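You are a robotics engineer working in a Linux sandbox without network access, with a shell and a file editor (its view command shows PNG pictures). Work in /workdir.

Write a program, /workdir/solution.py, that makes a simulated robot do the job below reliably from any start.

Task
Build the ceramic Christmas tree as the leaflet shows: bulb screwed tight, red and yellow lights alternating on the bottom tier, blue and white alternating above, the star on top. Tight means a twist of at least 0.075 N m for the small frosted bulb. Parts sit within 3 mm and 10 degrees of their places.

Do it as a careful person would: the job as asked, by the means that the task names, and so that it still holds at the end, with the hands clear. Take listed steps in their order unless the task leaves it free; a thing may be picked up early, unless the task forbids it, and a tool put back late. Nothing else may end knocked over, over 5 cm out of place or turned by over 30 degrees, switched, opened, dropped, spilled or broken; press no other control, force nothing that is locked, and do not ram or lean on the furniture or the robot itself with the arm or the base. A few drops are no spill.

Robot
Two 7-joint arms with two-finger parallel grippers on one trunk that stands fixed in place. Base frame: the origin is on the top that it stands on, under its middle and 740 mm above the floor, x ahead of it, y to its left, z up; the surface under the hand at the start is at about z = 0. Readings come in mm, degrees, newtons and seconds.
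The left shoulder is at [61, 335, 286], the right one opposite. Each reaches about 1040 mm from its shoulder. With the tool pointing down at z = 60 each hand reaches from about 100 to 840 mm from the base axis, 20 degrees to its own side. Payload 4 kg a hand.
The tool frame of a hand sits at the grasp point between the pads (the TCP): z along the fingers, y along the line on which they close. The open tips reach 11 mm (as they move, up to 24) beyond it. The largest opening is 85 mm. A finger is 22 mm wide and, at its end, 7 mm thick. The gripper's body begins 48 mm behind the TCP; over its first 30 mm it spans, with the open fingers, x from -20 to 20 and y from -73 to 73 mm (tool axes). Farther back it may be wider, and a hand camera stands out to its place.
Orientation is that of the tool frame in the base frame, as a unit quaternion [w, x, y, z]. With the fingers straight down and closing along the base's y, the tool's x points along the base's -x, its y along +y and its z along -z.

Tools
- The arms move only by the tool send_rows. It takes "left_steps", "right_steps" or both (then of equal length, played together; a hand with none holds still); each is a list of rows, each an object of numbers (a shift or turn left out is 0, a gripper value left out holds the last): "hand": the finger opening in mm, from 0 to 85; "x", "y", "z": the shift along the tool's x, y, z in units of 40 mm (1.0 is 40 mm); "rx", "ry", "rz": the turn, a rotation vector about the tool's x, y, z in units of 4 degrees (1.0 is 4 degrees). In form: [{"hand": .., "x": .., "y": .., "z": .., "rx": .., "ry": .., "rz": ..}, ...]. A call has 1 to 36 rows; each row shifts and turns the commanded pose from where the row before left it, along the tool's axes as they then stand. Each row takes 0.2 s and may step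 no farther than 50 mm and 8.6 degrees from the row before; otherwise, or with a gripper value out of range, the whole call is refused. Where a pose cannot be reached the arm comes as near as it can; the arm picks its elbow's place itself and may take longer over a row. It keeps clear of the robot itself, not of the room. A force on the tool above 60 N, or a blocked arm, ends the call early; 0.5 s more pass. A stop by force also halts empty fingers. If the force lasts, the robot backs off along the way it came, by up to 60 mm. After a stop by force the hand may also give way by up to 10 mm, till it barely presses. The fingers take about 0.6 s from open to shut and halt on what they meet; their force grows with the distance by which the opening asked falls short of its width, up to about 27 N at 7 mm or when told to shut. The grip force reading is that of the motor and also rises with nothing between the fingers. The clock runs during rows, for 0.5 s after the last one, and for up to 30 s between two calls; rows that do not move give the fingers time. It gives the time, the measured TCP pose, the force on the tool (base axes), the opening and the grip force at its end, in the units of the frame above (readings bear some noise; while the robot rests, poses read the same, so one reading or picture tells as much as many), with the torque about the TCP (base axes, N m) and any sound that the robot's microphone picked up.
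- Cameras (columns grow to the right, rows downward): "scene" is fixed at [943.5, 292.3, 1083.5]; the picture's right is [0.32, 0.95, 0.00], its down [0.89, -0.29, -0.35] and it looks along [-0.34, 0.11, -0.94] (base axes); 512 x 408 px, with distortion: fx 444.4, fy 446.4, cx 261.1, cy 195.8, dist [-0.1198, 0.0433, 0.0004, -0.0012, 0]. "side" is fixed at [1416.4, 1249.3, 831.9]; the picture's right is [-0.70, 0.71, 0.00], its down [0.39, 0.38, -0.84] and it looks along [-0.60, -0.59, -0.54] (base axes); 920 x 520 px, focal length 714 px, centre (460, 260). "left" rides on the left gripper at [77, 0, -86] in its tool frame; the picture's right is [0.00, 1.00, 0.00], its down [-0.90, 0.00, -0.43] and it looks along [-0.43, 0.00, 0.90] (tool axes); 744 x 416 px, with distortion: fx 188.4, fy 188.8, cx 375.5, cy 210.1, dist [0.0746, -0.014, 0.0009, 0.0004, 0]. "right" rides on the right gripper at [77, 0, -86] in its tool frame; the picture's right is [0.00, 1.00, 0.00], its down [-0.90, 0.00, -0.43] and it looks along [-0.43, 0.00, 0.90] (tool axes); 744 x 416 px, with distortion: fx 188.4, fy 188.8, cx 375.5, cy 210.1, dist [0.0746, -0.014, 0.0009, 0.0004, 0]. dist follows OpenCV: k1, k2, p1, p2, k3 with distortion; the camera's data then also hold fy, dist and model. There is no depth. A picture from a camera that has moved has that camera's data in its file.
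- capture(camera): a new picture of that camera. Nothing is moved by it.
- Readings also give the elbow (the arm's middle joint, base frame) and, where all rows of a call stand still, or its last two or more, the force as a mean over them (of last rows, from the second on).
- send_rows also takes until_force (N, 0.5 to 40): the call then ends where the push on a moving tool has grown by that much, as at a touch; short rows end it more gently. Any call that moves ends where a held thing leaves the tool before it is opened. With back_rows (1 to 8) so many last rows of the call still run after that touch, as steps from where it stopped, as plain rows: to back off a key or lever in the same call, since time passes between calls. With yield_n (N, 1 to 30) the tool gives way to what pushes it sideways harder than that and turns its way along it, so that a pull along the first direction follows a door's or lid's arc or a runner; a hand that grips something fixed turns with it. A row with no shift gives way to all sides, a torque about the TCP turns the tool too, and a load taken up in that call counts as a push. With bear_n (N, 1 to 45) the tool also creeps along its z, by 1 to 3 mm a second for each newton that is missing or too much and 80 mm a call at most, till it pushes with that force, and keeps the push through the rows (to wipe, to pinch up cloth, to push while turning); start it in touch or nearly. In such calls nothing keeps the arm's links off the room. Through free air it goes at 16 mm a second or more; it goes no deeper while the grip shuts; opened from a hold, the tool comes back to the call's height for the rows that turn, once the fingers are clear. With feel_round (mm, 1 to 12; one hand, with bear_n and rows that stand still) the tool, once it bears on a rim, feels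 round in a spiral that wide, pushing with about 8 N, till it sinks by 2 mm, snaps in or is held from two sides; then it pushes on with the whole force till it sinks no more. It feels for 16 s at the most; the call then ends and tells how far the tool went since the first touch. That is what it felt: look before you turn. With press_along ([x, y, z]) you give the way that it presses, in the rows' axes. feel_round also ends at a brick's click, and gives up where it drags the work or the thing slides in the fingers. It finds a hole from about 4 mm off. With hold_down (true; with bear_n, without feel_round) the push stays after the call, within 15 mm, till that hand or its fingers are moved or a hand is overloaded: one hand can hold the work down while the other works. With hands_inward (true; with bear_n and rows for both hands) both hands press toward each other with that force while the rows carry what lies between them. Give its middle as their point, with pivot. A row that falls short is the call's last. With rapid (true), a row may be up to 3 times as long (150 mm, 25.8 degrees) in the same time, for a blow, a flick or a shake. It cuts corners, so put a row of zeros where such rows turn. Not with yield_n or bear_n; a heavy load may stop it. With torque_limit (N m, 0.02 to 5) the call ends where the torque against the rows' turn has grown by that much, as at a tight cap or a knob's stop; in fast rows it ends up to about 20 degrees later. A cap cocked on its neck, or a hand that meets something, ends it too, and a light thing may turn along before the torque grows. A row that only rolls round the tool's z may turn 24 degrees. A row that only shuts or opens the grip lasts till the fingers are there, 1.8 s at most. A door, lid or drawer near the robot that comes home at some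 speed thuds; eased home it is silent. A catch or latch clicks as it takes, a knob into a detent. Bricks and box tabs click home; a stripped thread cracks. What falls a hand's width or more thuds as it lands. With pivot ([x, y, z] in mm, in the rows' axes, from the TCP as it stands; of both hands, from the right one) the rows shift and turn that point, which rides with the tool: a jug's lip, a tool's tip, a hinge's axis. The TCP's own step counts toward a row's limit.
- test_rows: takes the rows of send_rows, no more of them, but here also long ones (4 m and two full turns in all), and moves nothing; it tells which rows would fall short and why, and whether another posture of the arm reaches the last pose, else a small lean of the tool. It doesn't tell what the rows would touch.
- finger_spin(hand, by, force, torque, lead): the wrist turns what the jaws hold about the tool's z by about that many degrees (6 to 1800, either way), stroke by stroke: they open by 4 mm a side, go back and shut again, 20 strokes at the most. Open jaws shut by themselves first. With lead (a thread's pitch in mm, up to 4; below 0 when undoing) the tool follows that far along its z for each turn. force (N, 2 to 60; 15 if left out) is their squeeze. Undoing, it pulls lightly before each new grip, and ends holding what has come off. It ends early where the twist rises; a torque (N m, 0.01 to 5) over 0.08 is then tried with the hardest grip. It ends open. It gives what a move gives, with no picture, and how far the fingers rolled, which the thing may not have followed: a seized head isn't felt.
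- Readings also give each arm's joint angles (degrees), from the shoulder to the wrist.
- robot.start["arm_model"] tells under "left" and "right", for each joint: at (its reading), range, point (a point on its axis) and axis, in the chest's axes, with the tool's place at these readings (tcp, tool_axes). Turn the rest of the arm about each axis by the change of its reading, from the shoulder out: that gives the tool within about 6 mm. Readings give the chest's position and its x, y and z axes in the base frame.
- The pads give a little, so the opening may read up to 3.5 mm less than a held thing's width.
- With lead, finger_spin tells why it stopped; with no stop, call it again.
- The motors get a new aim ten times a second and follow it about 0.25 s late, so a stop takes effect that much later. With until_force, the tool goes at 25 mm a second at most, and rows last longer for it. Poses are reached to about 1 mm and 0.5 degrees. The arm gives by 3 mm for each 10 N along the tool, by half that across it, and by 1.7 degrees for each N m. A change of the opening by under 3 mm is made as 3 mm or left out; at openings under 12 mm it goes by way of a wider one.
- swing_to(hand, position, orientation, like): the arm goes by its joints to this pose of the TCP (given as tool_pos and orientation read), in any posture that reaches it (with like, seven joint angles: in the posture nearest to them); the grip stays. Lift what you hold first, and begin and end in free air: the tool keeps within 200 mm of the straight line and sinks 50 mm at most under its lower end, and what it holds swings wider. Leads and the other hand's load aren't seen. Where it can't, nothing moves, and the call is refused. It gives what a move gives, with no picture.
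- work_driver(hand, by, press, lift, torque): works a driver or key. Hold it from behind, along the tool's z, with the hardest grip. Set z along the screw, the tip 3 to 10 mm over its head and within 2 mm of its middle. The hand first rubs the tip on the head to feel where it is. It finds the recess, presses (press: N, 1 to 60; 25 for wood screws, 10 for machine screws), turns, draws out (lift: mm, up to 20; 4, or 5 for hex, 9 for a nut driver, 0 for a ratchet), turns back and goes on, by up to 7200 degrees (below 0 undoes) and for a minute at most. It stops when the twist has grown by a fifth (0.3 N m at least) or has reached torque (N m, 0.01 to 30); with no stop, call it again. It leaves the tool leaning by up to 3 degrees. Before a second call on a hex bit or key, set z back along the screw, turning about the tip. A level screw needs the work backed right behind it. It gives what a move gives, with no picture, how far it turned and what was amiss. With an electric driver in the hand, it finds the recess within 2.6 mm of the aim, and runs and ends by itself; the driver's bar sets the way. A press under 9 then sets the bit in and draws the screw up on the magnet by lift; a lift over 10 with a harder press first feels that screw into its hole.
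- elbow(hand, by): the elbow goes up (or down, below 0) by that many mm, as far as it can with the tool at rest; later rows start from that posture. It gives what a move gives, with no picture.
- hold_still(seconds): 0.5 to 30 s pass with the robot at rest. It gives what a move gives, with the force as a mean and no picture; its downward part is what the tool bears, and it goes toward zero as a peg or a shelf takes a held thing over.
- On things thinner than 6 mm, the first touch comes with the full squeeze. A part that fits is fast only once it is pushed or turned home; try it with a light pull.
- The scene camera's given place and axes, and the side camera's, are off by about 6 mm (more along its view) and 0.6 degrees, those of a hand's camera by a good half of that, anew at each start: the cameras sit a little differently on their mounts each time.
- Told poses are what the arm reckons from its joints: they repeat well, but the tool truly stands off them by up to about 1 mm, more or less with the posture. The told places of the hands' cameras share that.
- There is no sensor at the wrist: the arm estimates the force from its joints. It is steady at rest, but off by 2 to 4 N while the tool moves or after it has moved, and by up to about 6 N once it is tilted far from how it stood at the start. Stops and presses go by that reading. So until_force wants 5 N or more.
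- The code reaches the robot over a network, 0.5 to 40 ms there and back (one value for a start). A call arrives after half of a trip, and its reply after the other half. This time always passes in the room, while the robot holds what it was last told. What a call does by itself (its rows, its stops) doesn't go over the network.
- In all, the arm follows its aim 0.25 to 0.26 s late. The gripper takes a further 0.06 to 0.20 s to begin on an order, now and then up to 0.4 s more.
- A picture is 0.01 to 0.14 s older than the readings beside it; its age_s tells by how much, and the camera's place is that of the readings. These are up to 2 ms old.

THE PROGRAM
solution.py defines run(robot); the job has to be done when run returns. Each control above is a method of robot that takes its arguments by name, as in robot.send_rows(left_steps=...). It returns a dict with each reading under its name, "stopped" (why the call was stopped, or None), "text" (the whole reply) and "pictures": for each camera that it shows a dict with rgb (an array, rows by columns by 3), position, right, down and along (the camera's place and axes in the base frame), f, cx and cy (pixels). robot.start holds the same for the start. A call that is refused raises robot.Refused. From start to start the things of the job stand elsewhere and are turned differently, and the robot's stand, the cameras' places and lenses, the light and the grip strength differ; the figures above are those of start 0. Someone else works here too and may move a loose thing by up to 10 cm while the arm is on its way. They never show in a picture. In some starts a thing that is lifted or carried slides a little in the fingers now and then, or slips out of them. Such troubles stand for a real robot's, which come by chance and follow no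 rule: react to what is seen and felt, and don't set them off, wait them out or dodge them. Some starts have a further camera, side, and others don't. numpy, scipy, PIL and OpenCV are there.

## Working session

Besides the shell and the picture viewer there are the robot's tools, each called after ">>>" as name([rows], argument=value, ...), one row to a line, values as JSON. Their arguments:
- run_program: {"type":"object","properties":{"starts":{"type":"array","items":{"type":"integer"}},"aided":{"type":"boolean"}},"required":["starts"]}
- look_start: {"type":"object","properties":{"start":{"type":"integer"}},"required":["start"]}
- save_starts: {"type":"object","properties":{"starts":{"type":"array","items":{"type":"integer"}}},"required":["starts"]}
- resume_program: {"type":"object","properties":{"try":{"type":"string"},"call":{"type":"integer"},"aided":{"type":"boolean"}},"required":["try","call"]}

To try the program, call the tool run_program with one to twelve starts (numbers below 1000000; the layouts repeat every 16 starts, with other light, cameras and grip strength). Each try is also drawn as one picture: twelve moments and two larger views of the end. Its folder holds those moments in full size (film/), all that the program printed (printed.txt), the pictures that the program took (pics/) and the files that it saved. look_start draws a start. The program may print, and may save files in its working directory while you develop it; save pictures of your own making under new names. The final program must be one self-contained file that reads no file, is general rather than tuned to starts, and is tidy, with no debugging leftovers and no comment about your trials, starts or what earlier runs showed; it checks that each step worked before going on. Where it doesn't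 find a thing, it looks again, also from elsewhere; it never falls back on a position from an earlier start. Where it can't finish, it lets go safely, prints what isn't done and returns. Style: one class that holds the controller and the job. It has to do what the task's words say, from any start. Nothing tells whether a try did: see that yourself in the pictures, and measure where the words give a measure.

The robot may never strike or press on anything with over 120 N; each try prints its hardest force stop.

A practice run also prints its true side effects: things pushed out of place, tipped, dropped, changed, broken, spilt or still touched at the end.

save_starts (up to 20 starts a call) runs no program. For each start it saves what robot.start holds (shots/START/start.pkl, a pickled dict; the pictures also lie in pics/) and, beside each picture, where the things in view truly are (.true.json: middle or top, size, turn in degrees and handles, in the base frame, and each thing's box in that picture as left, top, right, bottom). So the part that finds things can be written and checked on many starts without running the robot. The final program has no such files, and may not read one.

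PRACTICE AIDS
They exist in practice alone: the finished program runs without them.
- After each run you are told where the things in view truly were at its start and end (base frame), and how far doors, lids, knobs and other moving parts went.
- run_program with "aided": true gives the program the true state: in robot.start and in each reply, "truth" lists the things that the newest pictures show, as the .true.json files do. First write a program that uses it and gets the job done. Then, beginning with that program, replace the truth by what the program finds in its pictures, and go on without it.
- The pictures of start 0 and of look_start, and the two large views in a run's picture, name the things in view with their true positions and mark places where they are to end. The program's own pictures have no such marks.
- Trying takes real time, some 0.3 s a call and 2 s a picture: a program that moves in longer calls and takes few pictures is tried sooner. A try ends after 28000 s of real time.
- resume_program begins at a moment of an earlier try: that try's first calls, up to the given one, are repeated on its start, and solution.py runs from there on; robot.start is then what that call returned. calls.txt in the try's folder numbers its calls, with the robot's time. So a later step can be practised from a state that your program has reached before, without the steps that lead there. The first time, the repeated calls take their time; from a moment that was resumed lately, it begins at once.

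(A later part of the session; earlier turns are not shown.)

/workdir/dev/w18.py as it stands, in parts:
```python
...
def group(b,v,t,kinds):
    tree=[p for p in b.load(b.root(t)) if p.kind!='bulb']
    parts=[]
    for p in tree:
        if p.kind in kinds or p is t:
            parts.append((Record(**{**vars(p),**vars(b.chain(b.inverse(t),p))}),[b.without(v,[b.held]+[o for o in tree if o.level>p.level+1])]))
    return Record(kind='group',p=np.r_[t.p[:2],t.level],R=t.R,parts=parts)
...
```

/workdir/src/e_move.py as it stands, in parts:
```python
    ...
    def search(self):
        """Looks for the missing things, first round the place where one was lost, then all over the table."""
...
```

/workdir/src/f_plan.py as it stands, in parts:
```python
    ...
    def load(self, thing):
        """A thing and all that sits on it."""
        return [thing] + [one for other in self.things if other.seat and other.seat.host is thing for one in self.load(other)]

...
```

>>> run_program(starts=[100,101,102,103,104,105,106,107,108,109,110,111], aided=false)

```text
start 100: the program ran to its end; ended at 747 s after 487 calls; force stops 0; side effects: none; picture: runs/025_start100/film.png
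truly, at the start (base frame, mm): white tree base middle [550.0, 445.0, 23.0], turned 90.0 degrees; large tree tier middle [498.0, 63.0, 31.0], turned -95.0 degrees; red peg light middle [649.0, 529.0, 18.0], turned 45.0 degrees; yellow peg light middle [632.0, 460.0, 18.0], turned 43.0 degrees; red peg light middle [704.0, 600.0, 18.0], turned -60.0 degrees; yellow peg light middle [450.0, 425.0, 18.0], turned 107.0 degrees; red peg light middle [664.0, 809.0, 18.0], turned -135.0 degrees; yellow peg light middle [415.0, 591.0, 18.0], turned 10.0 degrees; medium tree tier middle [561.0, 250.0, 29.0], turned 18.0 degrees; blue peg light middle [706.0, 844.0, 18.0], turned 40.0 degrees; white peg light middle [560.0, 531.0, 18.0], turned 20.0 degrees; blue peg light middle [741.0, 414.0, 18.0], turned 34.0 degrees; white peg light middle [685.0, 548.0, 18.0], turned -159.0 degrees; blue peg light middle [458.0, 515.0, 18.0], turned 53.0 degrees; white peg light middle [724.0, 506.0, 18.0], turned 162.0 degrees; pointed tree top middle [429.0, 262.0, 31.0], turned -179.0 degrees
truly, at the end (base frame, mm): white tree base middle [550.0, 446.0, 23.0], turned 84.0 degrees; large tree tier middle [549.0, 445.0, 63.0], turned -90.0 degrees; red peg light middle [550.0, 516.0, 60.0], turned 104.0 degrees; yellow peg light middle [549.0, 374.0, 60.0], turned -2.0 degrees; red peg light middle [611.0, 410.0, 60.0], turned -104.0 degrees; yellow peg light middle [611.0, 481.0, 60.0], turned 175.0 degrees; red peg light middle [487.0, 410.0, 60.0], turned -1.0 degrees; yellow peg light middle [488.0, 481.0, 60.0], turned 10.0 degrees; medium tree tier middle [549.0, 444.0, 107.0], turned 29.0 degrees; blue peg light middle [504.0, 419.0, 106.0], turned -126.0 degrees; white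 peg light middle [505.0, 469.0, 106.0], turned 81.0 degrees; blue peg light middle [549.0, 494.0, 106.0], turned 154.0 degrees; white peg light middle [593.0, 469.0, 106.0], turned 139.0 degrees; blue peg light middle [593.0, 418.0, 106.0], turned 69.0 degrees; white peg light middle [548.0, 393.0, 106.0], turned 27.0 degrees; pointed tree top middle [549.0, 444.0, 152.0], turned 179.0 degrees
The tree is built.

start 101: the program ran to its end; ended at 691 s after 443 calls; force stops 0; side effects: none; picture: runs/025_start101/film.png
truly, at the start (base frame, mm): white tree base middle [559.0, 481.0, 23.0], turned 72.0 degrees; large tree tier middle [520.0, 101.0, 31.0], turned -167.0 degrees; red peg light middle [457.0, 691.0, 18.0], turned -64.0 degrees; yellow peg light middle [409.0, 610.0, 18.0], turned -134.0 degrees; red peg light middle [457.0, 459.0, 18.0], turned -106.0 degrees; yellow peg light middle [690.0, 542.0, 18.0], turned -149.0 degrees; red peg light middle [681.0, 662.0, 18.0], turned -106.0 degrees; yellow peg light middle [489.0, 794.0, 18.0], turned -80.0 degrees; medium tree tier middle [635.0, 292.0, 29.0], turned 92.0 degrees; blue peg light middle [432.0, 723.0, 18.0], turned -58.0 degrees; white peg light middle [671.0, 426.0, 18.0], turned -158.0 degrees; blue peg light middle [697.0, 835.0, 18.0], turned 121.0 degrees; white peg light middle [453.0, 539.0, 18.0], turned 108.0 degrees; blue peg light middle [722.0, 634.0, 18.0], turned -106.0 degrees; white peg light middle [467.0, 756.0, 18.0], turned 17.0 degrees; pointed tree top middle [452.0, 342.0, 31.0], turned 100.0 degrees
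truly, at the end (base frame, mm): white tree base middle [559.0, 482.0, 23.0], turned 68.0 degrees; large tree tier middle [560.0, 482.0, 63.0], turned -165.0 degrees; red peg light middle [610.0, 432.0, 60.0], turned 176.0 degrees; yellow peg light middle [509.0, 532.0, 60.0], turned 168.0 degrees; red peg light middle [492.0, 464.0, 60.0], turned -17.0 degrees; yellow peg light middle [629.0, 501.0, 60.0], turned -74.0 degrees; red peg light middle [578.0, 551.0, 60.0], turned -31.0 degrees; yellow peg light middle [542.0, 414.0, 60.0], turned 39.0 degrees; medium tree tier middle [560.0, 483.0, 107.0], turned 76.0 degrees; blue peg light middle [596.0, 448.0, 106.0], turned 168.0 degrees; white peg light middle [523.0, 518.0, 106.0], turned -22.0 degrees; blue peg light middle [511.0, 469.0, 106.0], turned -57.0 degrees; white peg light middle [609.0, 497.0, 106.0], turned 169.0 degrees; blue peg light middle [573.0, 533.0, 106.0], turned -75.0 degrees; white peg light middle [547.0, 434.0, 106.0], turned -28.0 degrees; pointed tree top middle [560.0, 483.0, 152.0], turned 106.0 degrees
The tree is built.

start 102: the program ran to its end; ended at 700 s after 450 calls; force stops 0; side effects: none; picture: runs/025_start102/film.png
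truly, at the start (base frame, mm): white tree base middle [548.0, 454.0, 23.0], turned 84.0 degrees; large tree tier middle [605.0, 82.0, 31.0], turned -168.0 degrees; red peg light middle [424.0, 367.0, 18.0], turned 71.0 degrees; yellow peg light middle [408.0, 550.0, 18.0], turned -34.0 degrees; red peg light middle [409.0, 499.0, 18.0], turned 142.0 degrees; yellow peg light middle [637.0, 396.0, 18.0], turned 64.0 degrees; red peg light middle [473.0, 667.0, 18.0], turned 38.0 degrees; yellow peg light middle [703.0, 759.0, 18.0], turned -134.0 degrees; medium tree tier middle [618.0, 291.0, 29.0], turned 72.0 degrees; blue peg light middle [488.0, 556.0, 18.0], turned -159.0 degrees; white peg light middle [446.0, 589.0, 18.0], turned -84.0 degrees; blue peg light middle [475.0, 769.0, 18.0], turned 52.0 degrees; white peg light middle [651.0, 470.0, 18.0], turned -70.0 degrees; blue peg light middle [711.0, 850.0, 18.0], turned -65.0 degrees; white peg light middle [655.0, 856.0, 18.0], turned 17.0 degrees; pointed tree top middle [469.0, 249.0, 31.0], turned 106.0 degrees
truly, at the end (base frame, mm): white tree base middle [547.0, 453.0, 23.0], turned 79.0 degrees; large tree tier middle [547.0, 454.0, 63.0], turned -165.0 degrees; red peg light middle [566.0, 522.0, 60.0], turned 131.0 degrees; yellow peg light middle [527.0, 385.0, 60.0], turned 71.0 degrees; red peg light middle [478.0, 436.0, 60.0], turned 141.0 degrees; yellow peg light middle [497.0, 504.0, 60.0], turned 64.0 degrees; red peg light middle [596.0, 403.0, 60.0], turned 97.0 degrees; yellow peg light middle [615.0, 471.0, 60.0], turned -133.0 degrees; medium tree tier middle [546.0, 453.0, 107.0], turned 75.0 degrees; blue peg light middle [583.0, 417.0, 106.0], turned -150.0 degrees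; white peg light middle [510.0, 489.0, 106.0], turned -84.0 degrees; blue peg light middle [559.0, 502.0, 106.0], turned 173.0 degrees; white peg light middle [596.0, 466.0, 106.0], turned 51.0 degrees; blue peg light middle [498.0, 439.0, 106.0], turned 134.0 degrees; white peg light middle [534.0, 404.0, 106.0], turned -134.0 degrees; pointed tree top middle [546.0, 454.0, 152.0], turned 106.0 degrees
The tree is built.

start 103: the program ran to its end; ended at 774 s after 496 calls; force stops 0; side effects: none; picture: runs/025_start103/film.png
truly, at the start (base frame, mm): white tree base middle [487.0, 419.0, 23.0], turned 98.0 degrees; large tree tier middle [607.0, 91.0, 31.0], turned 18.0 degrees; red peg light middle [714.0, 561.0, 6.0], turned 92.0 degrees; yellow peg light middle [539.0, 779.0, 18.0], turned -8.0 degrees; red peg light middle [733.0, 494.0, 18.0], turned 48.0 degrees; yellow peg light middle [639.0, 480.0, 18.0], turned -128.0 degrees; red peg light middle [524.0, 583.0, 18.0], turned -49.0 degrees; yellow peg light middle [568.0, 729.0, 18.0], turned -11.0 degrees; medium tree tier middle [629.0, 286.0, 29.0], turned 86.0 degrees; blue peg light middle [615.0, 816.0, 18.0], turned 21.0 degrees; white peg light middle [441.0, 632.0, 18.0], turned -92.0 degrees; blue peg light middle [498.0, 788.0, 18.0], turned 91.0 degrees; white peg light middle [465.0, 634.0, 18.0], turned -1.0 degrees; blue peg light middle [715.0, 783.0, 18.0], turned 65.0 degrees; white peg light middle [640.0, 534.0, 18.0], turned -90.0 degrees; pointed tree top middle [486.0, 287.0, 31.0], turned -102.0 degrees
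truly, at the end (base frame, mm): white tree base middle [487.0, 419.0, 23.0], turned 91.0 degrees; large tree tier middle [486.0, 418.0, 63.0], turned 30.0 degrees; red peg light middle [424.0, 454.0, 60.0], turned 151.0 degrees; yellow peg light middle [424.0, 382.0, 60.0], turned 62.0 degrees; red peg light middle [486.0, 347.0, 60.0], turned -92.0 degrees; yellow peg light middle [486.0, 489.0, 60.0], turned -127.0 degrees; red peg light middle [547.0, 454.0, 60.0], turned -48.0 degrees; yellow peg light middle [548.0, 382.0, 60.0], turned -41.0 degrees; medium tree tier middle [487.0, 418.0, 107.0], turned 90.0 degrees; blue peg light middle [487.0, 367.0, 106.0], turned -115.0 degrees; white peg light middle [487.0, 469.0, 106.0], turned -92.0 degrees; blue peg light middle [532.0, 444.0, 106.0], turned 30.0 degrees; white peg light middle [443.0, 393.0, 106.0], turned 29.0 degrees; blue peg light middle [443.0, 443.0, 106.0], turned -176.0 degrees; white peg light middle [531.0, 393.0, 106.0], turned -96.0 degrees; pointed tree top middle [486.0, 418.0, 152.0], turned -120.0 degrees
The tree is built.

start 104: the program ran to its end; ended at 704 s after 450 calls; force stops 0; side effects: none; picture: runs/025_start104/film.png
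truly, at the start (base frame, mm): white tree base middle [568.0, 443.0, 23.0], turned 78.0 degrees; large tree tier middle [542.0, 72.0, 31.0], turned 88.0 degrees; red peg light middle [463.0, 512.0, 18.0], turned -75.0 degrees; yellow peg light middle [450.0, 621.0, 18.0], turned 116.0 degrees; red peg light middle [570.0, 585.0, 18.0], turned 128.0 degrees; yellow peg light middle [694.0, 517.0, 18.0], turned -22.0 degrees; red peg light middle [722.0, 714.0, 18.0], turned 68.0 degrees; yellow peg light middle [743.0, 549.0, 18.0], turned -92.0 degrees; medium tree tier middle [636.0, 255.0, 29.0], turned -37.0 degrees; blue peg light middle [463.0, 704.0, 18.0], turned -38.0 degrees; white peg light middle [543.0, 775.0, 18.0], turned 19.0 degrees; blue peg light middle [606.0, 840.0, 18.0], turned 100.0 degrees; white peg light middle [608.0, 545.0, 18.0], turned -4.0 degrees; blue peg light middle [728.0, 652.0, 18.0], turned 121.0 degrees; white peg light middle [635.0, 810.0, 18.0], turned 151.0 degrees; pointed tree top middle [489.0, 291.0, 31.0], turned 89.0 degrees
truly, at the end (base frame, mm): white tree base middle [568.0, 442.0, 23.0], turned 71.0 degrees; large tree tier middle [568.0, 443.0, 63.0], turned 90.0 degrees; red peg light middle [569.0, 514.0, 60.0], turned -134.0 degrees; yellow peg light middle [507.0, 478.0, 60.0], turned 177.0 degrees; red peg light middle [629.0, 408.0, 60.0], turned 126.0 degrees; yellow peg light middle [630.0, 478.0, 60.0], turned 67.0 degrees; red peg light middle [507.0, 408.0, 60.0], turned -143.0 degrees; yellow peg light middle [568.0, 372.0, 60.0], turned 148.0 degrees; medium tree tier middle [569.0, 442.0, 107.0], turned -30.0 degrees; blue peg light middle [613.0, 417.0, 106.0], turned -159.0 degrees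; white peg light middle [524.0, 467.0, 106.0], turned 79.0 degrees; blue peg light middle [524.0, 416.0, 106.0], turned -157.0 degrees; white peg light middle [569.0, 392.0, 106.0], turned -5.0 degrees; blue peg light middle [569.0, 493.0, 106.0], turned -177.0 degrees; white peg light middle [613.0, 468.0, 106.0], turned 105.0 degrees; pointed tree top middle [568.0, 443.0, 152.0], turned 91.0 degrees
Trouble: the medium slipped out of the fingers.
The tree is built.

start 105: the program ran to its end; ended at 726 s after 466 calls; force stops 0; side effects: none; picture: runs/025_start105/film.png
truly, at the start (base frame, mm): white tree base middle [667.0, 485.0, 23.0], turned -7.0 degrees; large tree tier middle [542.0, 93.0, 31.0], turned -101.0 degrees; red peg light middle [525.0, 488.0, 18.0], turned 71.0 degrees; yellow peg light middle [582.0, 862.0, 18.0], turned 23.0 degrees; red peg light middle [445.0, 578.0, 18.0], turned 105.0 degrees; yellow peg light middle [576.0, 460.0, 18.0], turned 21.0 degrees; red peg light middle [631.0, 858.0, 18.0], turned 147.0 degrees; yellow peg light middle [742.0, 639.0, 18.0], turned 87.0 degrees; medium tree tier middle [626.0, 307.0, 29.0], turned -10.0 degrees; blue peg light middle [405.0, 396.0, 18.0], turned 9.0 degrees; white peg light middle [432.0, 513.0, 18.0], turned 135.0 degrees; blue peg light middle [555.0, 781.0, 18.0], turned -22.0 degrees; white peg light middle [433.0, 708.0, 18.0], turned -7.0 degrees; blue peg light middle [706.0, 753.0, 18.0], turned -27.0 degrees; white peg light middle [710.0, 575.0, 18.0], turned 177.0 degrees; pointed tree top middle [479.0, 356.0, 31.0], turned 169.0 degrees
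truly, at the end (base frame, mm): white tree base middle [666.0, 485.0, 23.0], turned -9.0 degrees; large tree tier middle [666.0, 485.0, 63.0], turned -105.0 degrees; red peg light middle [615.0, 536.0, 60.0], turned 12.0 degrees; yellow peg light middle [716.0, 435.0, 60.0], turned -68.0 degrees; red peg light middle [647.0, 417.0, 60.0], turned 44.0 degrees; yellow peg light middle [597.0, 467.0, 60.0], turned 170.0 degrees; red peg light middle [734.0, 504.0, 60.0], turned 165.0 degrees; yellow peg light middle [684.0, 554.0, 60.0], turned 147.0 degrees; medium tree tier middle [665.0, 486.0, 107.0], turned 14.0 degrees; blue peg light middle [714.0, 499.0, 106.0], turned -98.0 degrees; white peg light middle [679.0, 534.0, 106.0], turned 118.0 degrees; blue peg light middle [651.0, 436.0, 106.0], turned -99.0 degrees; white peg light middle [701.0, 450.0, 106.0], turned -144.0 degrees; blue peg light middle [630.0, 522.0, 106.0], turned 77.0 degrees; white peg light middle [616.0, 473.0, 106.0], turned -2.0 degrees; pointed tree top middle [666.0, 486.0, 152.0], turned 164.0 degrees
The tree is built.

start 106: the program ran to its end; ended at 715 s after 462 calls; force stops 0; side effects: none; picture: runs/025_start106/film.png
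truly, at the start (base frame, mm): white tree base middle [561.0, 436.0, 23.0], turned 83.0 degrees; large tree tier middle [596.0, 78.0, 31.0], turned -173.0 degrees; red peg light middle [510.0, 794.0, 18.0], turned 17.0 degrees; yellow peg light middle [584.0, 522.0, 18.0], turned 32.0 degrees; red peg light middle [705.0, 663.0, 18.0], turned -125.0 degrees; yellow peg light middle [614.0, 843.0, 18.0], turned -56.0 degrees; red peg light middle [692.0, 471.0, 18.0], turned 0.0 degrees; yellow peg light middle [573.0, 765.0, 18.0], turned 118.0 degrees; medium tree tier middle [609.0, 249.0, 29.0], turned -8.0 degrees; blue peg light middle [728.0, 694.0, 18.0], turned 118.0 degrees; white peg light middle [439.0, 706.0, 18.0], turned 13.0 degrees; blue peg light middle [629.0, 805.0, 18.0], turned -176.0 degrees; white peg light middle [427.0, 612.0, 18.0], turned -144.0 degrees; blue peg light middle [472.0, 586.0, 18.0], turned 76.0 degrees; white peg light middle [466.0, 759.0, 18.0], turned 71.0 degrees; pointed tree top middle [450.0, 242.0, 31.0], turned -130.0 degrees
truly, at the end (base frame, mm): white tree base middle [561.0, 436.0, 23.0], turned 77.0 degrees; large tree tier middle [561.0, 436.0, 63.0], turned -180.0 degrees; red peg light middle [490.0, 436.0, 60.0], turned 77.0 degrees; yellow peg light middle [526.0, 375.0, 60.0], turned 22.0 degrees; red peg light middle [597.0, 376.0, 60.0], turned 160.0 degrees; yellow peg light middle [525.0, 497.0, 60.0], turned 49.0 degrees; red peg light middle [596.0, 499.0, 60.0], turned -1.0 degrees; yellow peg light middle [632.0, 437.0, 60.0], turned 134.0 degrees; medium tree tier middle [561.0, 437.0, 107.0], turned 0.0 degrees; blue peg light middle [587.0, 394.0, 106.0], turned -3.0 degrees; white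 peg light middle [612.0, 438.0, 106.0], turned -106.0 degrees; blue peg light middle [510.0, 437.0, 106.0], turned -86.0 degrees; white peg light middle [536.0, 481.0, 106.0], turned -130.0 degrees; blue peg light middle [587.0, 482.0, 106.0], turned 61.0 degrees; white peg light middle [536.0, 393.0, 106.0], turned 132.0 degrees; pointed tree top middle [561.0, 437.0, 152.0], turned -120.0 degrees
The tree is built.

start 107: the program ran to its end; ended at 803 s after 512 calls; force stops 0; side effects: none; picture: runs/025_start107/film.png
truly, at the start (base frame, mm): white tree base middle [494.0, 479.0, 23.0], turned -170.0 degrees; large tree tier middle [585.0, 79.0, 31.0], turned -103.0 degrees; red peg light middle [694.0, 451.0, 18.0], turned -37.0 degrees; yellow peg light middle [627.0, 520.0, 18.0], turned 88.0 degrees; red peg light middle [649.0, 444.0, 18.0], turned -14.0 degrees; yellow peg light middle [401.0, 512.0, 18.0], turned -143.0 degrees; red peg light middle [580.0, 849.0, 18.0], turned 134.0 degrees; yellow peg light middle [640.0, 542.0, 6.0], turned 176.0 degrees; medium tree tier middle [631.0, 298.0, 29.0], turned 78.0 degrees; blue peg light middle [584.0, 701.0, 18.0], turned 125.0 degrees; white peg light middle [563.0, 790.0, 18.0], turned 171.0 degrees; blue peg light middle [695.0, 817.0, 18.0], turned -85.0 degrees; white peg light middle [655.0, 408.0, 18.0], turned -5.0 degrees; blue peg light middle [458.0, 588.0, 18.0], turned -141.0 degrees; white peg light middle [532.0, 573.0, 18.0], turned 104.0 degrees; pointed tree top middle [480.0, 245.0, 31.0], turned 1.0 degrees
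truly, at the end (base frame, mm): white tree base middle [494.0, 480.0, 23.0], turned -175.0 degrees; large tree tier middle [494.0, 479.0, 63.0], turned -120.0 degrees; red peg light middle [530.0, 540.0, 60.0], turned 83.0 degrees; yellow peg light middle [460.0, 541.0, 60.0], turned 87.0 degrees; red peg light middle [529.0, 418.0, 60.0], turned 31.0 degrees; yellow peg light middle [565.0, 479.0, 60.0], turned -143.0 degrees; red peg light middle [423.0, 479.0, 60.0], turned -62.0 degrees; yellow peg light middle [459.0, 418.0, 60.0], turned -34.0 degrees; medium tree tier middle [495.0, 478.0, 107.0], turned 60.0 degrees; blue peg light middle [520.0, 522.0, 106.0], turned -129.0 degrees; white peg light middle [469.0, 522.0, 106.0], turned -84.0 degrees; blue peg light middle [444.0, 477.0, 106.0], turned 49.0 degrees; white peg light middle [546.0, 478.0, 106.0], turned 9.0 degrees; blue peg light middle [521.0, 434.0, 106.0], turned -156.0 degrees; white peg light middle [470.0, 433.0, 106.0], turned 38.0 degrees; pointed tree top middle [494.0, 478.0, 152.0], turned 0.0 degrees
The tree is built.

start 108: the program ran to its end; ended at 661 s after 417 calls; force stops 0; side effects: none; picture: runs/025_start108/film.png
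truly, at the start (base frame, mm): white tree base middle [519.0, 465.0, 23.0], turned -92.0 degrees; large tree tier middle [596.0, 77.0, 31.0], turned 175.0 degrees; red peg light middle [711.0, 835.0, 18.0], turned -1.0 degrees; yellow peg light middle [676.0, 401.0, 18.0], turned -76.0 degrees; red peg light middle [456.0, 714.0, 18.0], turned 18.0 degrees; yellow peg light middle [726.0, 514.0, 18.0], turned 92.0 degrees; red peg light middle [703.0, 550.0, 18.0], turned 2.0 degrees; yellow peg light middle [670.0, 549.0, 18.0], turned -59.0 degrees; medium tree tier middle [575.0, 283.0, 29.0], turned 178.0 degrees; blue peg light middle [461.0, 635.0, 18.0], turned -40.0 degrees; white peg light middle [681.0, 470.0, 18.0], turned -79.0 degrees; blue peg light middle [442.0, 678.0, 18.0], turned -19.0 degrees; white peg light middle [546.0, 581.0, 18.0], turned 61.0 degrees; blue peg light middle [723.0, 760.0, 18.0], turned -63.0 degrees; white peg light middle [552.0, 819.0, 18.0], turned 175.0 degrees; pointed tree top middle [455.0, 236.0, 31.0], turned -93.0 degrees
truly, at the end (base frame, mm): white tree base middle [520.0, 464.0, 23.0], turned -100.0 degrees; large tree tier middle [520.0, 464.0, 63.0], turned -164.0 degrees; red peg light middle [504.0, 395.0, 60.0], turned -121.0 degrees; yellow peg light middle [538.0, 533.0, 60.0], turned -91.0 degrees; red peg light middle [588.0, 484.0, 60.0], turned 18.0 degrees; yellow peg light middle [453.0, 444.0, 60.0], turned -147.0 degrees; red peg light middle [470.0, 513.0, 60.0], turned 124.0 degrees; yellow peg light middle [571.0, 415.0, 60.0], turned 2.0 degrees; medium tree tier middle [521.0, 463.0, 107.0], turned -163.0 degrees; blue peg light middle [570.0, 478.0, 106.0], turned 8.0 degrees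; white peg light middle [533.0, 513.0, 106.0], turned 42.0 degrees; blue peg light middle [484.0, 498.0, 106.0], turned 28.0 degrees; white peg light middle [558.0, 428.0, 106.0], turned 61.0 degrees; blue peg light middle [509.0, 413.0, 106.0], turned 137.0 degrees; white peg light middle [472.0, 448.0, 106.0], turned 26.0 degrees; pointed tree top middle [521.0, 463.0, 152.0], turned -73.0 degrees
The tree is built.

start 109: the program ran to its end; ended at 815 s after 530 calls; force stops 0; side effects: none; picture: runs/025_start109/film.png
truly, at the start (base frame, mm): white tree base middle [522.0, 434.0, 23.0], turned -93.0 degrees; large tree tier middle [621.0, 85.0, 31.0], turned 86.0 degrees; red peg light middle [576.0, 831.0, 18.0], turned -79.0 degrees; yellow peg light middle [442.0, 577.0, 18.0], turned -121.0 degrees; red peg light middle [557.0, 537.0, 18.0], turned -4.0 degrees; yellow peg light middle [420.0, 643.0, 18.0], turned 110.0 degrees; red peg light middle [721.0, 465.0, 18.0], turned -8.0 degrees; yellow peg light middle [536.0, 584.0, 18.0], turned 79.0 degrees; medium tree tier middle [624.0, 267.0, 29.0], turned -26.0 degrees; blue peg light middle [708.0, 838.0, 18.0], turned 21.0 degrees; white peg light middle [705.0, 665.0, 18.0], turned 74.0 degrees; blue peg light middle [563.0, 755.0, 18.0], turned -78.0 degrees; white peg light middle [410.0, 545.0, 18.0], turned 126.0 degrees; blue peg light middle [652.0, 521.0, 18.0], turned -39.0 degrees; white peg light middle [687.0, 618.0, 6.0], turned 100.0 degrees; pointed tree top middle [472.0, 281.0, 31.0], turned -44.0 degrees
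truly, at the end (base frame, mm): white tree base middle [521.0, 435.0, 23.0], turned -119.0 degrees; large tree tier middle [522.0, 436.0, 63.0], turned 105.0 degrees; red peg light middle [472.0, 385.0, 60.0], turned -42.0 degrees; yellow peg light middle [572.0, 486.0, 60.0], turned 0.0 degrees; red peg light middle [590.0, 418.0, 60.0], turned 68.0 degrees; yellow peg light middle [453.0, 453.0, 60.0], turned 42.0 degrees; red peg light middle [503.0, 504.0, 60.0], turned 112.0 degrees; yellow peg light middle [540.0, 367.0, 60.0], turned 96.0 degrees; medium tree tier middle [521.0, 434.0, 107.0], turned -15.0 degrees; blue peg light middle [485.0, 397.0, 106.0], turned 10.0 degrees; white peg light middle [557.0, 471.0, 106.0], turned 134.0 degrees; blue peg light middle [508.0, 483.0, 106.0], turned 29.0 degrees; white peg light middle [472.0, 447.0, 106.0], turned 112.0 degrees; blue peg light middle [571.0, 422.0, 106.0], turned 21.0 degrees; white peg light middle [535.0, 385.0, 106.0], turned -129.0 degrees; pointed tree top middle [522.0, 435.0, 152.0], turned -44.0 degrees
Trouble: the peg slipped out of the fingers.
Trouble: the peg isn't where it was put.
Trouble: the medium isn't where it was.
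The tree is built.

start 110: the program ran to its end; ended at 723 s after 476 calls; force stops 0; side effects: none; picture: runs/025_start110/film.png
truly, at the start (base frame, mm): white tree base middle [479.0, 448.0, 23.0], turned -69.0 degrees; large tree tier middle [536.0, 98.0, 31.0], turned -6.0 degrees; red peg light middle [715.0, 612.0, 18.0], turned -103.0 degrees; yellow peg light middle [735.0, 337.0, 18.0], turned -93.0 degrees; red peg light middle [482.0, 758.0, 18.0], turned -57.0 degrees; yellow peg light middle [458.0, 721.0, 18.0], turned -131.0 degrees; red peg light middle [644.0, 516.0, 18.0], turned -101.0 degrees; yellow peg light middle [692.0, 496.0, 18.0], turned 161.0 degrees; medium tree tier middle [626.0, 288.0, 29.0], turned 93.0 degrees; blue peg light middle [550.0, 756.0, 18.0], turned -112.0 degrees; white peg light middle [672.0, 540.0, 6.0], turned -1.0 degrees; blue peg light middle [579.0, 785.0, 6.0], turned -91.0 degrees; white peg light middle [410.0, 598.0, 18.0], turned 39.0 degrees; blue peg light middle [681.0, 829.0, 18.0], turned -50.0 degrees; white peg light middle [589.0, 540.0, 18.0], turned -160.0 degrees; pointed tree top middle [455.0, 256.0, 31.0], turned 94.0 degrees
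truly, at the end (base frame, mm): white tree base middle [479.0, 448.0, 23.0], turned -80.0 degrees; large tree tier middle [478.0, 449.0, 63.0], turned 15.0 degrees; red peg light middle [429.0, 499.0, 60.0], turned 18.0 degrees; yellow peg light middle [409.0, 430.0, 60.0], turned 27.0 degrees; red peg light middle [460.0, 380.0, 60.0], turned -117.0 degrees; yellow peg light middle [528.0, 398.0, 60.0], turned -116.0 degrees; red peg light middle [546.0, 467.0, 60.0], turned -100.0 degrees; yellow peg light middle [497.0, 517.0, 60.0], turned 146.0 degrees; medium tree tier middle [479.0, 448.0, 107.0], turned 76.0 degrees; blue peg light middle [528.0, 462.0, 106.0], turned -140.0 degrees; white peg light middle [491.0, 497.0, 106.0], turned 21.0 degrees; blue peg light middle [467.0, 398.0, 106.0], turned 103.0 degrees; white peg light middle [430.0, 433.0, 106.0], turned 85.0 degrees; blue peg light middle [442.0, 482.0, 106.0], turned 58.0 degrees; white peg light middle [516.0, 413.0, 106.0], turned 81.0 degrees; pointed tree top middle [479.0, 447.0, 152.0], turned 107.0 degrees
The tree is built.

start 111: the program ran to its end; ended at 729 s after 468 calls; force stops 0; side effects: none; picture: runs/025_start111/film.png
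truly, at the start (base frame, mm): white tree base middle [517.0, 467.0, 23.0], turned -90.0 degrees; large tree tier middle [542.0, 97.0, 31.0], turned 145.0 degrees; red peg light middle [541.0, 582.0, 18.0], turned 56.0 degrees; yellow peg light middle [691.0, 508.0, 18.0], turned 150.0 degrees; red peg light middle [431.0, 593.0, 18.0], turned -171.0 degrees; yellow peg light middle [658.0, 835.0, 18.0], turned -22.0 degrees; red peg light middle [481.0, 735.0, 18.0], turned -164.0 degrees; yellow peg light middle [679.0, 473.0, 18.0], turned -88.0 degrees; medium tree tier middle [643.0, 322.0, 29.0], turned 104.0 degrees; blue peg light middle [738.0, 657.0, 18.0], turned -144.0 degrees; white peg light middle [397.0, 511.0, 18.0], turned -101.0 degrees; blue peg light middle [542.0, 839.0, 18.0], turned -101.0 degrees; white peg light middle [581.0, 698.0, 18.0], turned 159.0 degrees; blue peg light middle [624.0, 529.0, 18.0], turned -110.0 degrees; white peg light middle [569.0, 790.0, 18.0], turned 178.0 degrees; pointed tree top middle [457.0, 336.0, 31.0], turned -174.0 degrees
truly, at the end (base frame, mm): white tree base middle [515.0, 467.0, 23.0], turned -103.0 degrees; large tree tier middle [516.0, 469.0, 63.0], turned 165.0 degrees; red peg light middle [584.0, 451.0, 60.0], turned -64.0 degrees; yellow peg light middle [566.0, 520.0, 60.0], turned -90.0 degrees; red peg light middle [497.0, 537.0, 60.0], turned 159.0 degrees; yellow peg light middle [447.0, 487.0, 60.0], turned 98.0 degrees; red peg light middle [466.0, 418.0, 60.0], turned -103.0 degrees; yellow peg light middle [534.0, 401.0, 60.0], turned -74.0 degrees; medium tree tier middle [515.0, 470.0, 107.0], turned 105.0 degrees; blue peg light middle [564.0, 456.0, 106.0], turned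 -145.0 degrees; white peg light middle [466.0, 483.0, 106.0], turned -132.0 degrees; blue peg light middle [478.0, 433.0, 106.0], turned 18.0 degrees; white peg light middle [551.0, 506.0, 106.0], turned -157.0 degrees; blue peg light middle [503.0, 519.0, 106.0], turned -171.0 degrees; white peg light middle [528.0, 421.0, 106.0], turned 88.0 degrees; pointed tree top middle [515.0, 470.0, 152.0], turned -165.0 degrees
The tree is built.
```

```bash
cd /workdir; cp solution.py dev/sol_025.py; ls runs/025_start109 | head; grep -n -i spin runs/025_start1*/calls.txt | cut -c1-220 | head -40; grep -h SPIN runs/024_start6[2-7]/log.txt | cut -c1-330
```

```text
calls.txt
film
film.png
pics
printed.txt
solution.py
runs/025_start100/calls.txt:101:101 219.2 s finger_spin
runs/025_start100/calls.txt:102:102 230.4 s finger_spin
runs/025_start101/calls.txt:94:94 212.2 s finger_spin
runs/025_start101/calls.txt:95:95 222.8 s finger_spin
runs/025_start102/calls.txt:101:101 217.0 s finger_spin
runs/025_start102/calls.txt:102:102 228.2 s finger_spin
runs/025_start103/calls.txt:107:107 232.6 s finger_spin
runs/025_start103/calls.txt:108:108 243.5 s finger_spin
runs/025_start104/calls.txt:105:105 230.6 s finger_spin
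runs/025_start104/calls.txt:106:106 241.5 s finger_spin
runs/025_start105/calls.txt:103:103 225.4 s finger_spin
runs/025_start105/calls.txt:104:104 236.6 s finger_spin
runs/025_start106/calls.txt:111:111 234.1 s finger_spin
runs/025_start106/calls.txt:112:112 245.3 s finger_spin
runs/025_start107/calls.txt:112:112 239.4 s finger_spin
runs/025_start107/calls.txt:113:113 250.3 s finger_spin
runs/025_start108/calls.txt:82:82 195.7 s finger_spin
runs/025_start108/calls.txt:83:83 206.6 s finger_spin
runs/025_start109/calls.txt:83:83 200.0 s finger_spin
runs/025_start109/calls.txt:84:84 211.2 s finger_spin
runs/025_start110/calls.txt:102:102 220.8 s finger_spin
runs/025_start110/calls.txt:103:103 231.6 s finger_spin
runs/025_start111/calls.txt:111:111 239.4 s finger_spin
runs/025_start111/calls.txt:112:112 250.6 s finger_spin
SPIN {'hand': 'left', 'by': 1000, 'torque': 0.12, 'lead': np.float64(2.5), 'force': 20} the twist at the wrist rose to the torque asked for 876.0 [479.3, 448.6, 81.9] 31.6
SPIN {'hand': 'left', 'by': 1000, 'torque': 0.12, 'lead': np.float64(2.5), 'force': 20} the twist at the wrist rose to the torque asked for 2.0 [479.2, 448.6, 82.0] 31.6
SPIN {'hand': 'left', 'by': 1000, 'torque': 0.12, 'lead': np.float64(2.5), 'force': 20} the twist at the wrist rose to the torque asked for 892.0 [516.4, 467.8, 83.8] 32.0
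SPIN {'hand': 'left', 'by': 1000, 'torque': 0.12, 'lead': np.float64(2.5), 'force': 20} the twist at the wrist rose to the torque asked for 2.0 [516.5, 467.9, 83.7] 31.6
SPIN {'hand': 'left', 'by': 1000, 'torque': 0.12, 'lead': np.float64(2.5), 'force': 20} the twist at the wrist rose to the torque asked for 892.0 [533.0, 460.7, 83.2] 31.9
SPIN {'hand': 'left', 'by': 1000, 'torque': 0.12, 'lead': np.float64(2.5), 'force': 20} the twist at the wrist rose to the torque asked for 2.0 [533.0, 460.2, 83.2] 31.9
SPIN {'hand': 'left', 'by': 1000, 'torque': 0.12, 'lead': np.float64(2.5), 'force': 20} the twist at the wrist rose to the torque asked for 909.0 [560.1, 462.2, 84.8] 31.6
SPIN {'hand': 'left', 'by': 1000, 'torque': 0.12, 'lead': np.float64(2.5), 'force': 20} the twist at the wrist rose to the torque asked for 2.0 [560.1, 462.0, 84.9] 31.6
SPIN {'hand': 'left', 'by': 1000, 'torque': 0.12, 'lead': np.float64(2.5), 'force': 20} the twist at the wrist rose to the torque asked for 892.0 [537.5, 457.6, 84.5] 31.7
SPIN {'hand': 'left', 'by': 1000, 'torque': 0.12, 'lead': np.float64(2.5), 'force': 20} the twist at the wrist rose to the torque asked for 2.0 [537.2, 457.7, 84.7] 31.7
SPIN {'hand': 'left', 'by': 1000, 'torque': 0.12, 'lead': np.float64(2.5), 'force': 20} the twist at the wrist rose to the torque asked for 876.0 [483.3, 439.0, 83.9] 32.5
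SPIN {'hand': 'left', 'by': 1000, 'torque': 0.12, 'lead': np.float64(2.5), 'force': 20} the twist at the wrist rose to the torque asked for 2.0 [483.3, 438.8, 83.9] 32.5
```

View /workdir/runs/025_start109/film.png

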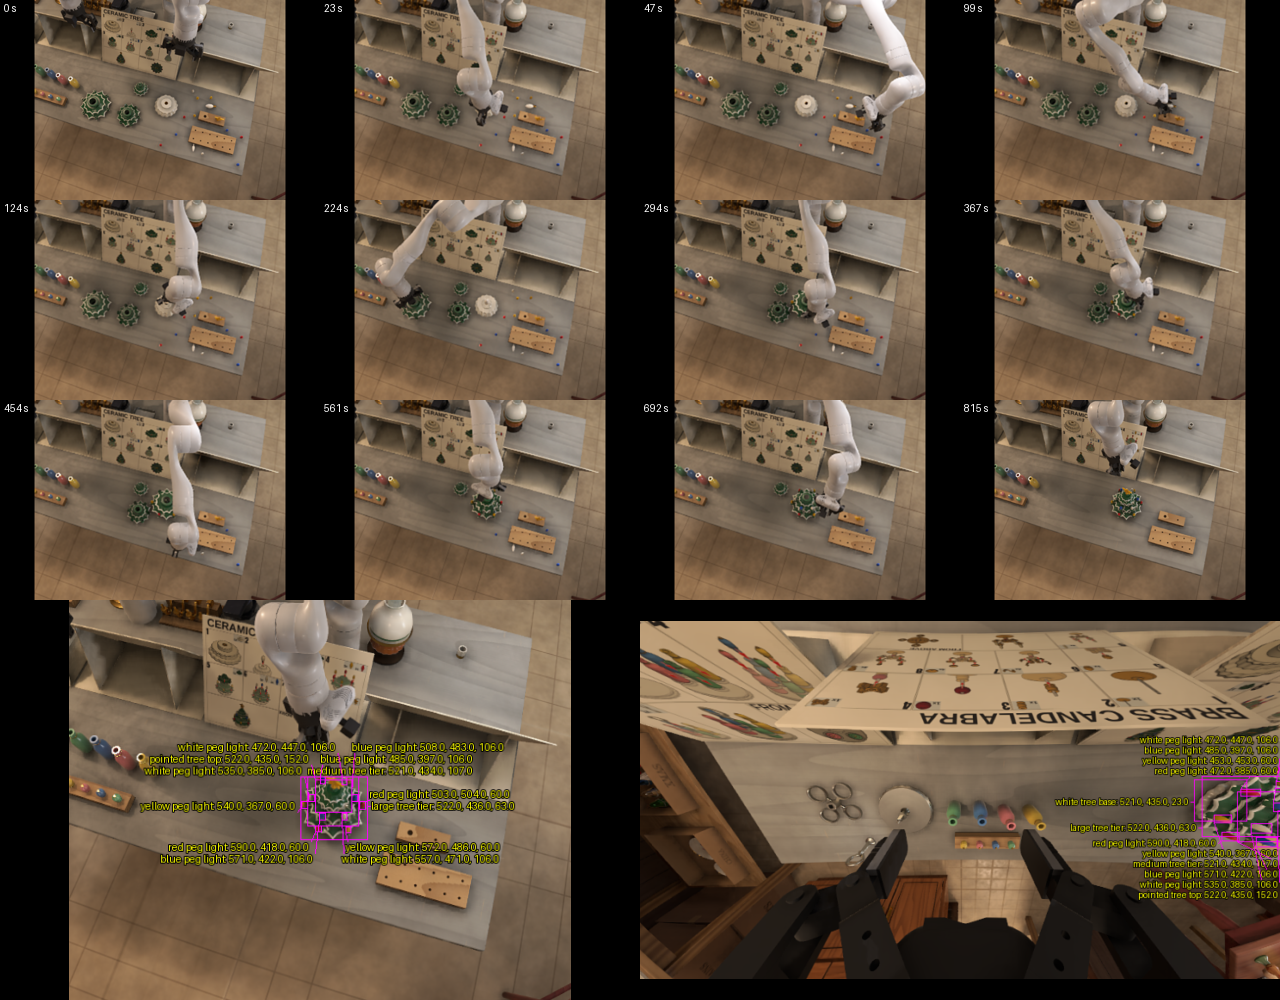

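```bash
cd /workdir; export OMP_NUM_THREADS=1; cat > dev/t16.py <<'E'
import pickle,glob,numpy as np,sys,re
for d in sorted(glob.glob('runs/0[12]*_start*')):
    if d<'runs/019' or d>'runs/025': continue
    fs=sorted(glob.glob(d+'/v*.pkl')); seq=[]
    for f in fs:
        x=pickle.load(open(f,'rb'))
        for t in x['truth']:
            if 'base' in t['name']:
                a=t.get('turn',t.get('turned',t.get('yaw')))
                if a is None: print(t); sys.exit()
                if not seq or abs(a-seq[-1][1])>1: seq.append((x['call'],a))
    sp=[(re.search(r'for ([\d.]+)|(\d+\.\d) \[',l[l.index('}'):]).group(0)) for l in open(d+'/log.txt') if l.startswith('SPIN')]
    print(d[5:],[(c,round((a-seq[0][1]+180)%360-180)) for c,a in seq[1:]],sp)
E
python3 dev/t16.py
```

```text
019_start1 [(92, -9)] ['for 892.0', 'for 2.0']
019_start10 [(93, -18)] ['for 898.0', 'for 2.0']
019_start13 [(101, -10)] ['for 876.0', 'for 2.0']
019_start16 [(91, -6)] ['for 892.0', 'for 2.0']
019_start18 [(91, -8)] ['for 892.0', 'for 2.0']
019_start21 [(77, -7)] ['for 882.0', 'for 2.0']
019_start22 [(87, -9)] ['for 892.0', 'for 2.0']
019_start27 [(92, -7)] ['for 877.0', 'for 2.0']
019_start31 [(89, -4)] ['for 892.0', 'for 2.0']
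019_start4 [(89, -5)] ['for 892.0', 'for 2.0']
019_start7 [(90, -5)] ['for 876.0', 'for 2.0']
019_start9 [(86, -6)] ['for 872.0', 'for 2.0']
020_start13 [(85, -11)] ['for 877.0', 'for 2.0']
020_start17 [(108, -7)] ['for 892.0', 'for 2.0']
020_start19 [(104, -5)] ['for 876.0', 'for 2.0']
020_start20 [(105, -7)] ['for 892.0', 'for 2.0']
020_start23 [(115, -4)] ['for 877.0', 'for 2.0']
020_start24 [(108, -9)] ['for 892.0', 'for 2.0']
020_start26 [(109, -33)] ['for 906.0', 'for 2.0']
020_start28 [(84, -6)] ['for 892.0', 'for 2.0']
020_start29 [(88, -13)] ['for 877.0', 'for 2.0']
020_start30 [(99, -4)] ['for 876.0', 'for 2.0']
020_start31 [(54, 3), (107, -11)] ['for 892.0', 'for 2.0']
020_start4 [(105, -4)] ['for 892.0', 'for 2.0']
021_start17 [(111, -2)] ['for 892.0', 'for 2.0']
021_start20 [(110, -21)] ['for 892.0', 'for 2.0']
021_start23 [(117, -8)] ['for 876.0', 'for 2.0']
021_start24 [(116, -6)] ['for 892.0', 'for 2.0']
021_start32 [(145, -7)] ['for 892.0', 'for 2.0']
021_start33 [(109, -9)] ['for 892.0', 'for 2.0']
021_start34 [(116, -4)] ['for 892.0', 'for 2.0']
021_start35 [(111, -7)] ['for 876.0', 'for 2.0']
021_start37 [(97, -3)] ['for 882.0', 'for 2.0']
021_start38 [(106, -7)] ['for 892.0', 'for 2.0']
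021_start41 [(110, -12)] ['for 872.0', 'for 2.0']
021_start43 [] []
022_start44 [(91, -14)] ['for 891.0', 'for 2.0']
022_start45 [(91, -12)] ['for 876.0', 'for 2.0']
022_start46 [(106, -14)] ['for 877.0', 'for 2.0']
022_start47 [(116, -8)] ['for 892.0', 'for 2.0']
022_start48 [(114, -8)] ['for 892.0', 'for 2.0']
022_start49 [(111, -20)] ['for 892.0', 'for 9.0']
022_start50 [(113, -3)] ['for 892.0', 'for 2.0']
022_start51 [(109, -7)] ['for 877.0', 'for 2.0']
023_start52 [(110, -7)] ['for 892.0', 'for 2.0']
023_start53 [(99, -2)] ['for 882.0', 'for 2.0']
023_start54 [(106, -6)] ['for 892.0', 'for 2.0']
023_start55 [(111, -10)] ['for 877.0', 'for 2.0']
023_start56 [(115, -8)] ['for 892.0', 'for 2.0']
023_start57 [(130, -12)] ['for 862.0', 'for 2.0']
023_start58 [(117, -17)] ['for 899.0', 'for 1.0']
023_start59 [(133, -4)] ['for 876.0', 'for 2.0']
023_start60 [] []
023_start61 [(132, -8)] ['for 876.0', 'for 2.0']
024_start62 [(108, -2)] ['for 876.0', 'for 2.0']
024_start63 [(114, -13)] ['for 892.0', 'for 2.0']
024_start64 [(116, -13)] ['for 892.0', 'for 2.0']
024_start65 [(111, -22)] ['for 909.0', 'for 2.0']
024_start66 [(115, -6)] ['for 892.0', 'for 2.0']
024_start67 [(112, -3)] ['for 876.0', 'for 2.0']
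024_start68 [(111, -12)] ['for 892.0', 'for 2.0']
024_start69 [(99, -4)] ['for 882.0', 'for 2.0']
024_start70 [(108, -4)] ['for 892.0', 'for 2.0']
024_start71 [(118, -26)] ['for 888.0', 'for 2.0']
024_start72 [(114, -6)] ['for 866.0', 'for 2.0']
024_start73 [(110, -2)] ['for 872.0', 'for 2.0']
```

```bash
cd /workdir; grep -ln -E "torque|moment" dev/*.py; grep -n -E "torque|moment" dev/e*.py dev/g*.py dev/u*.py | head -30; grep -l -i -E "moment|twist" runs/00*/printed.txt runs/01[0]*/printed.txt; sed -n 70,90p runs/025_start109/calls.txt
```

```text
dev/base.py
dev/e6.py
dev/e7.py
dev/sol_014.py
dev/sol_025.py
dev/e6.py:10:        d.last=robot.finger_spin(hand='left',by=900,torque=0.1,lead=2.5,force=20); d.say(); d.shot(L,f'c{4+i}'); d.tr('base')
dev/e7.py:4:        d.last=robot.finger_spin(hand='left',by=30,torque=tq,lead=0.1,force=20); print(tq,d.last['text'].split('\n')[-3:]); d.tr('base')
runs/003_start0/printed.txt
runs/007_start0/printed.txt
runs/008_start0/printed.txt
runs/009_start0/printed.txt
70 114.3 s send_rows
71 116.9 s send_rows
72 117.8 s send_rows
73 119.1 s send_rows
74 119.1 s capture
75 120.4 s send_rows
76 122.3 s send_rows
77 124.2 s send_rows
78 126.2 s send_rows
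79 126.2 s capture
80 127.2 s send_rows
81 130.1 s send_rows
82 131.0 s send_rows
83 200.0 s finger_spin
84 211.2 s finger_spin
85 212.5 s send_rows
86 214.9 s send_rows
87 216.4 s send_rows
88 217.9 s send_rows
89 219.4 s send_rows
90 219.4 s capture
```

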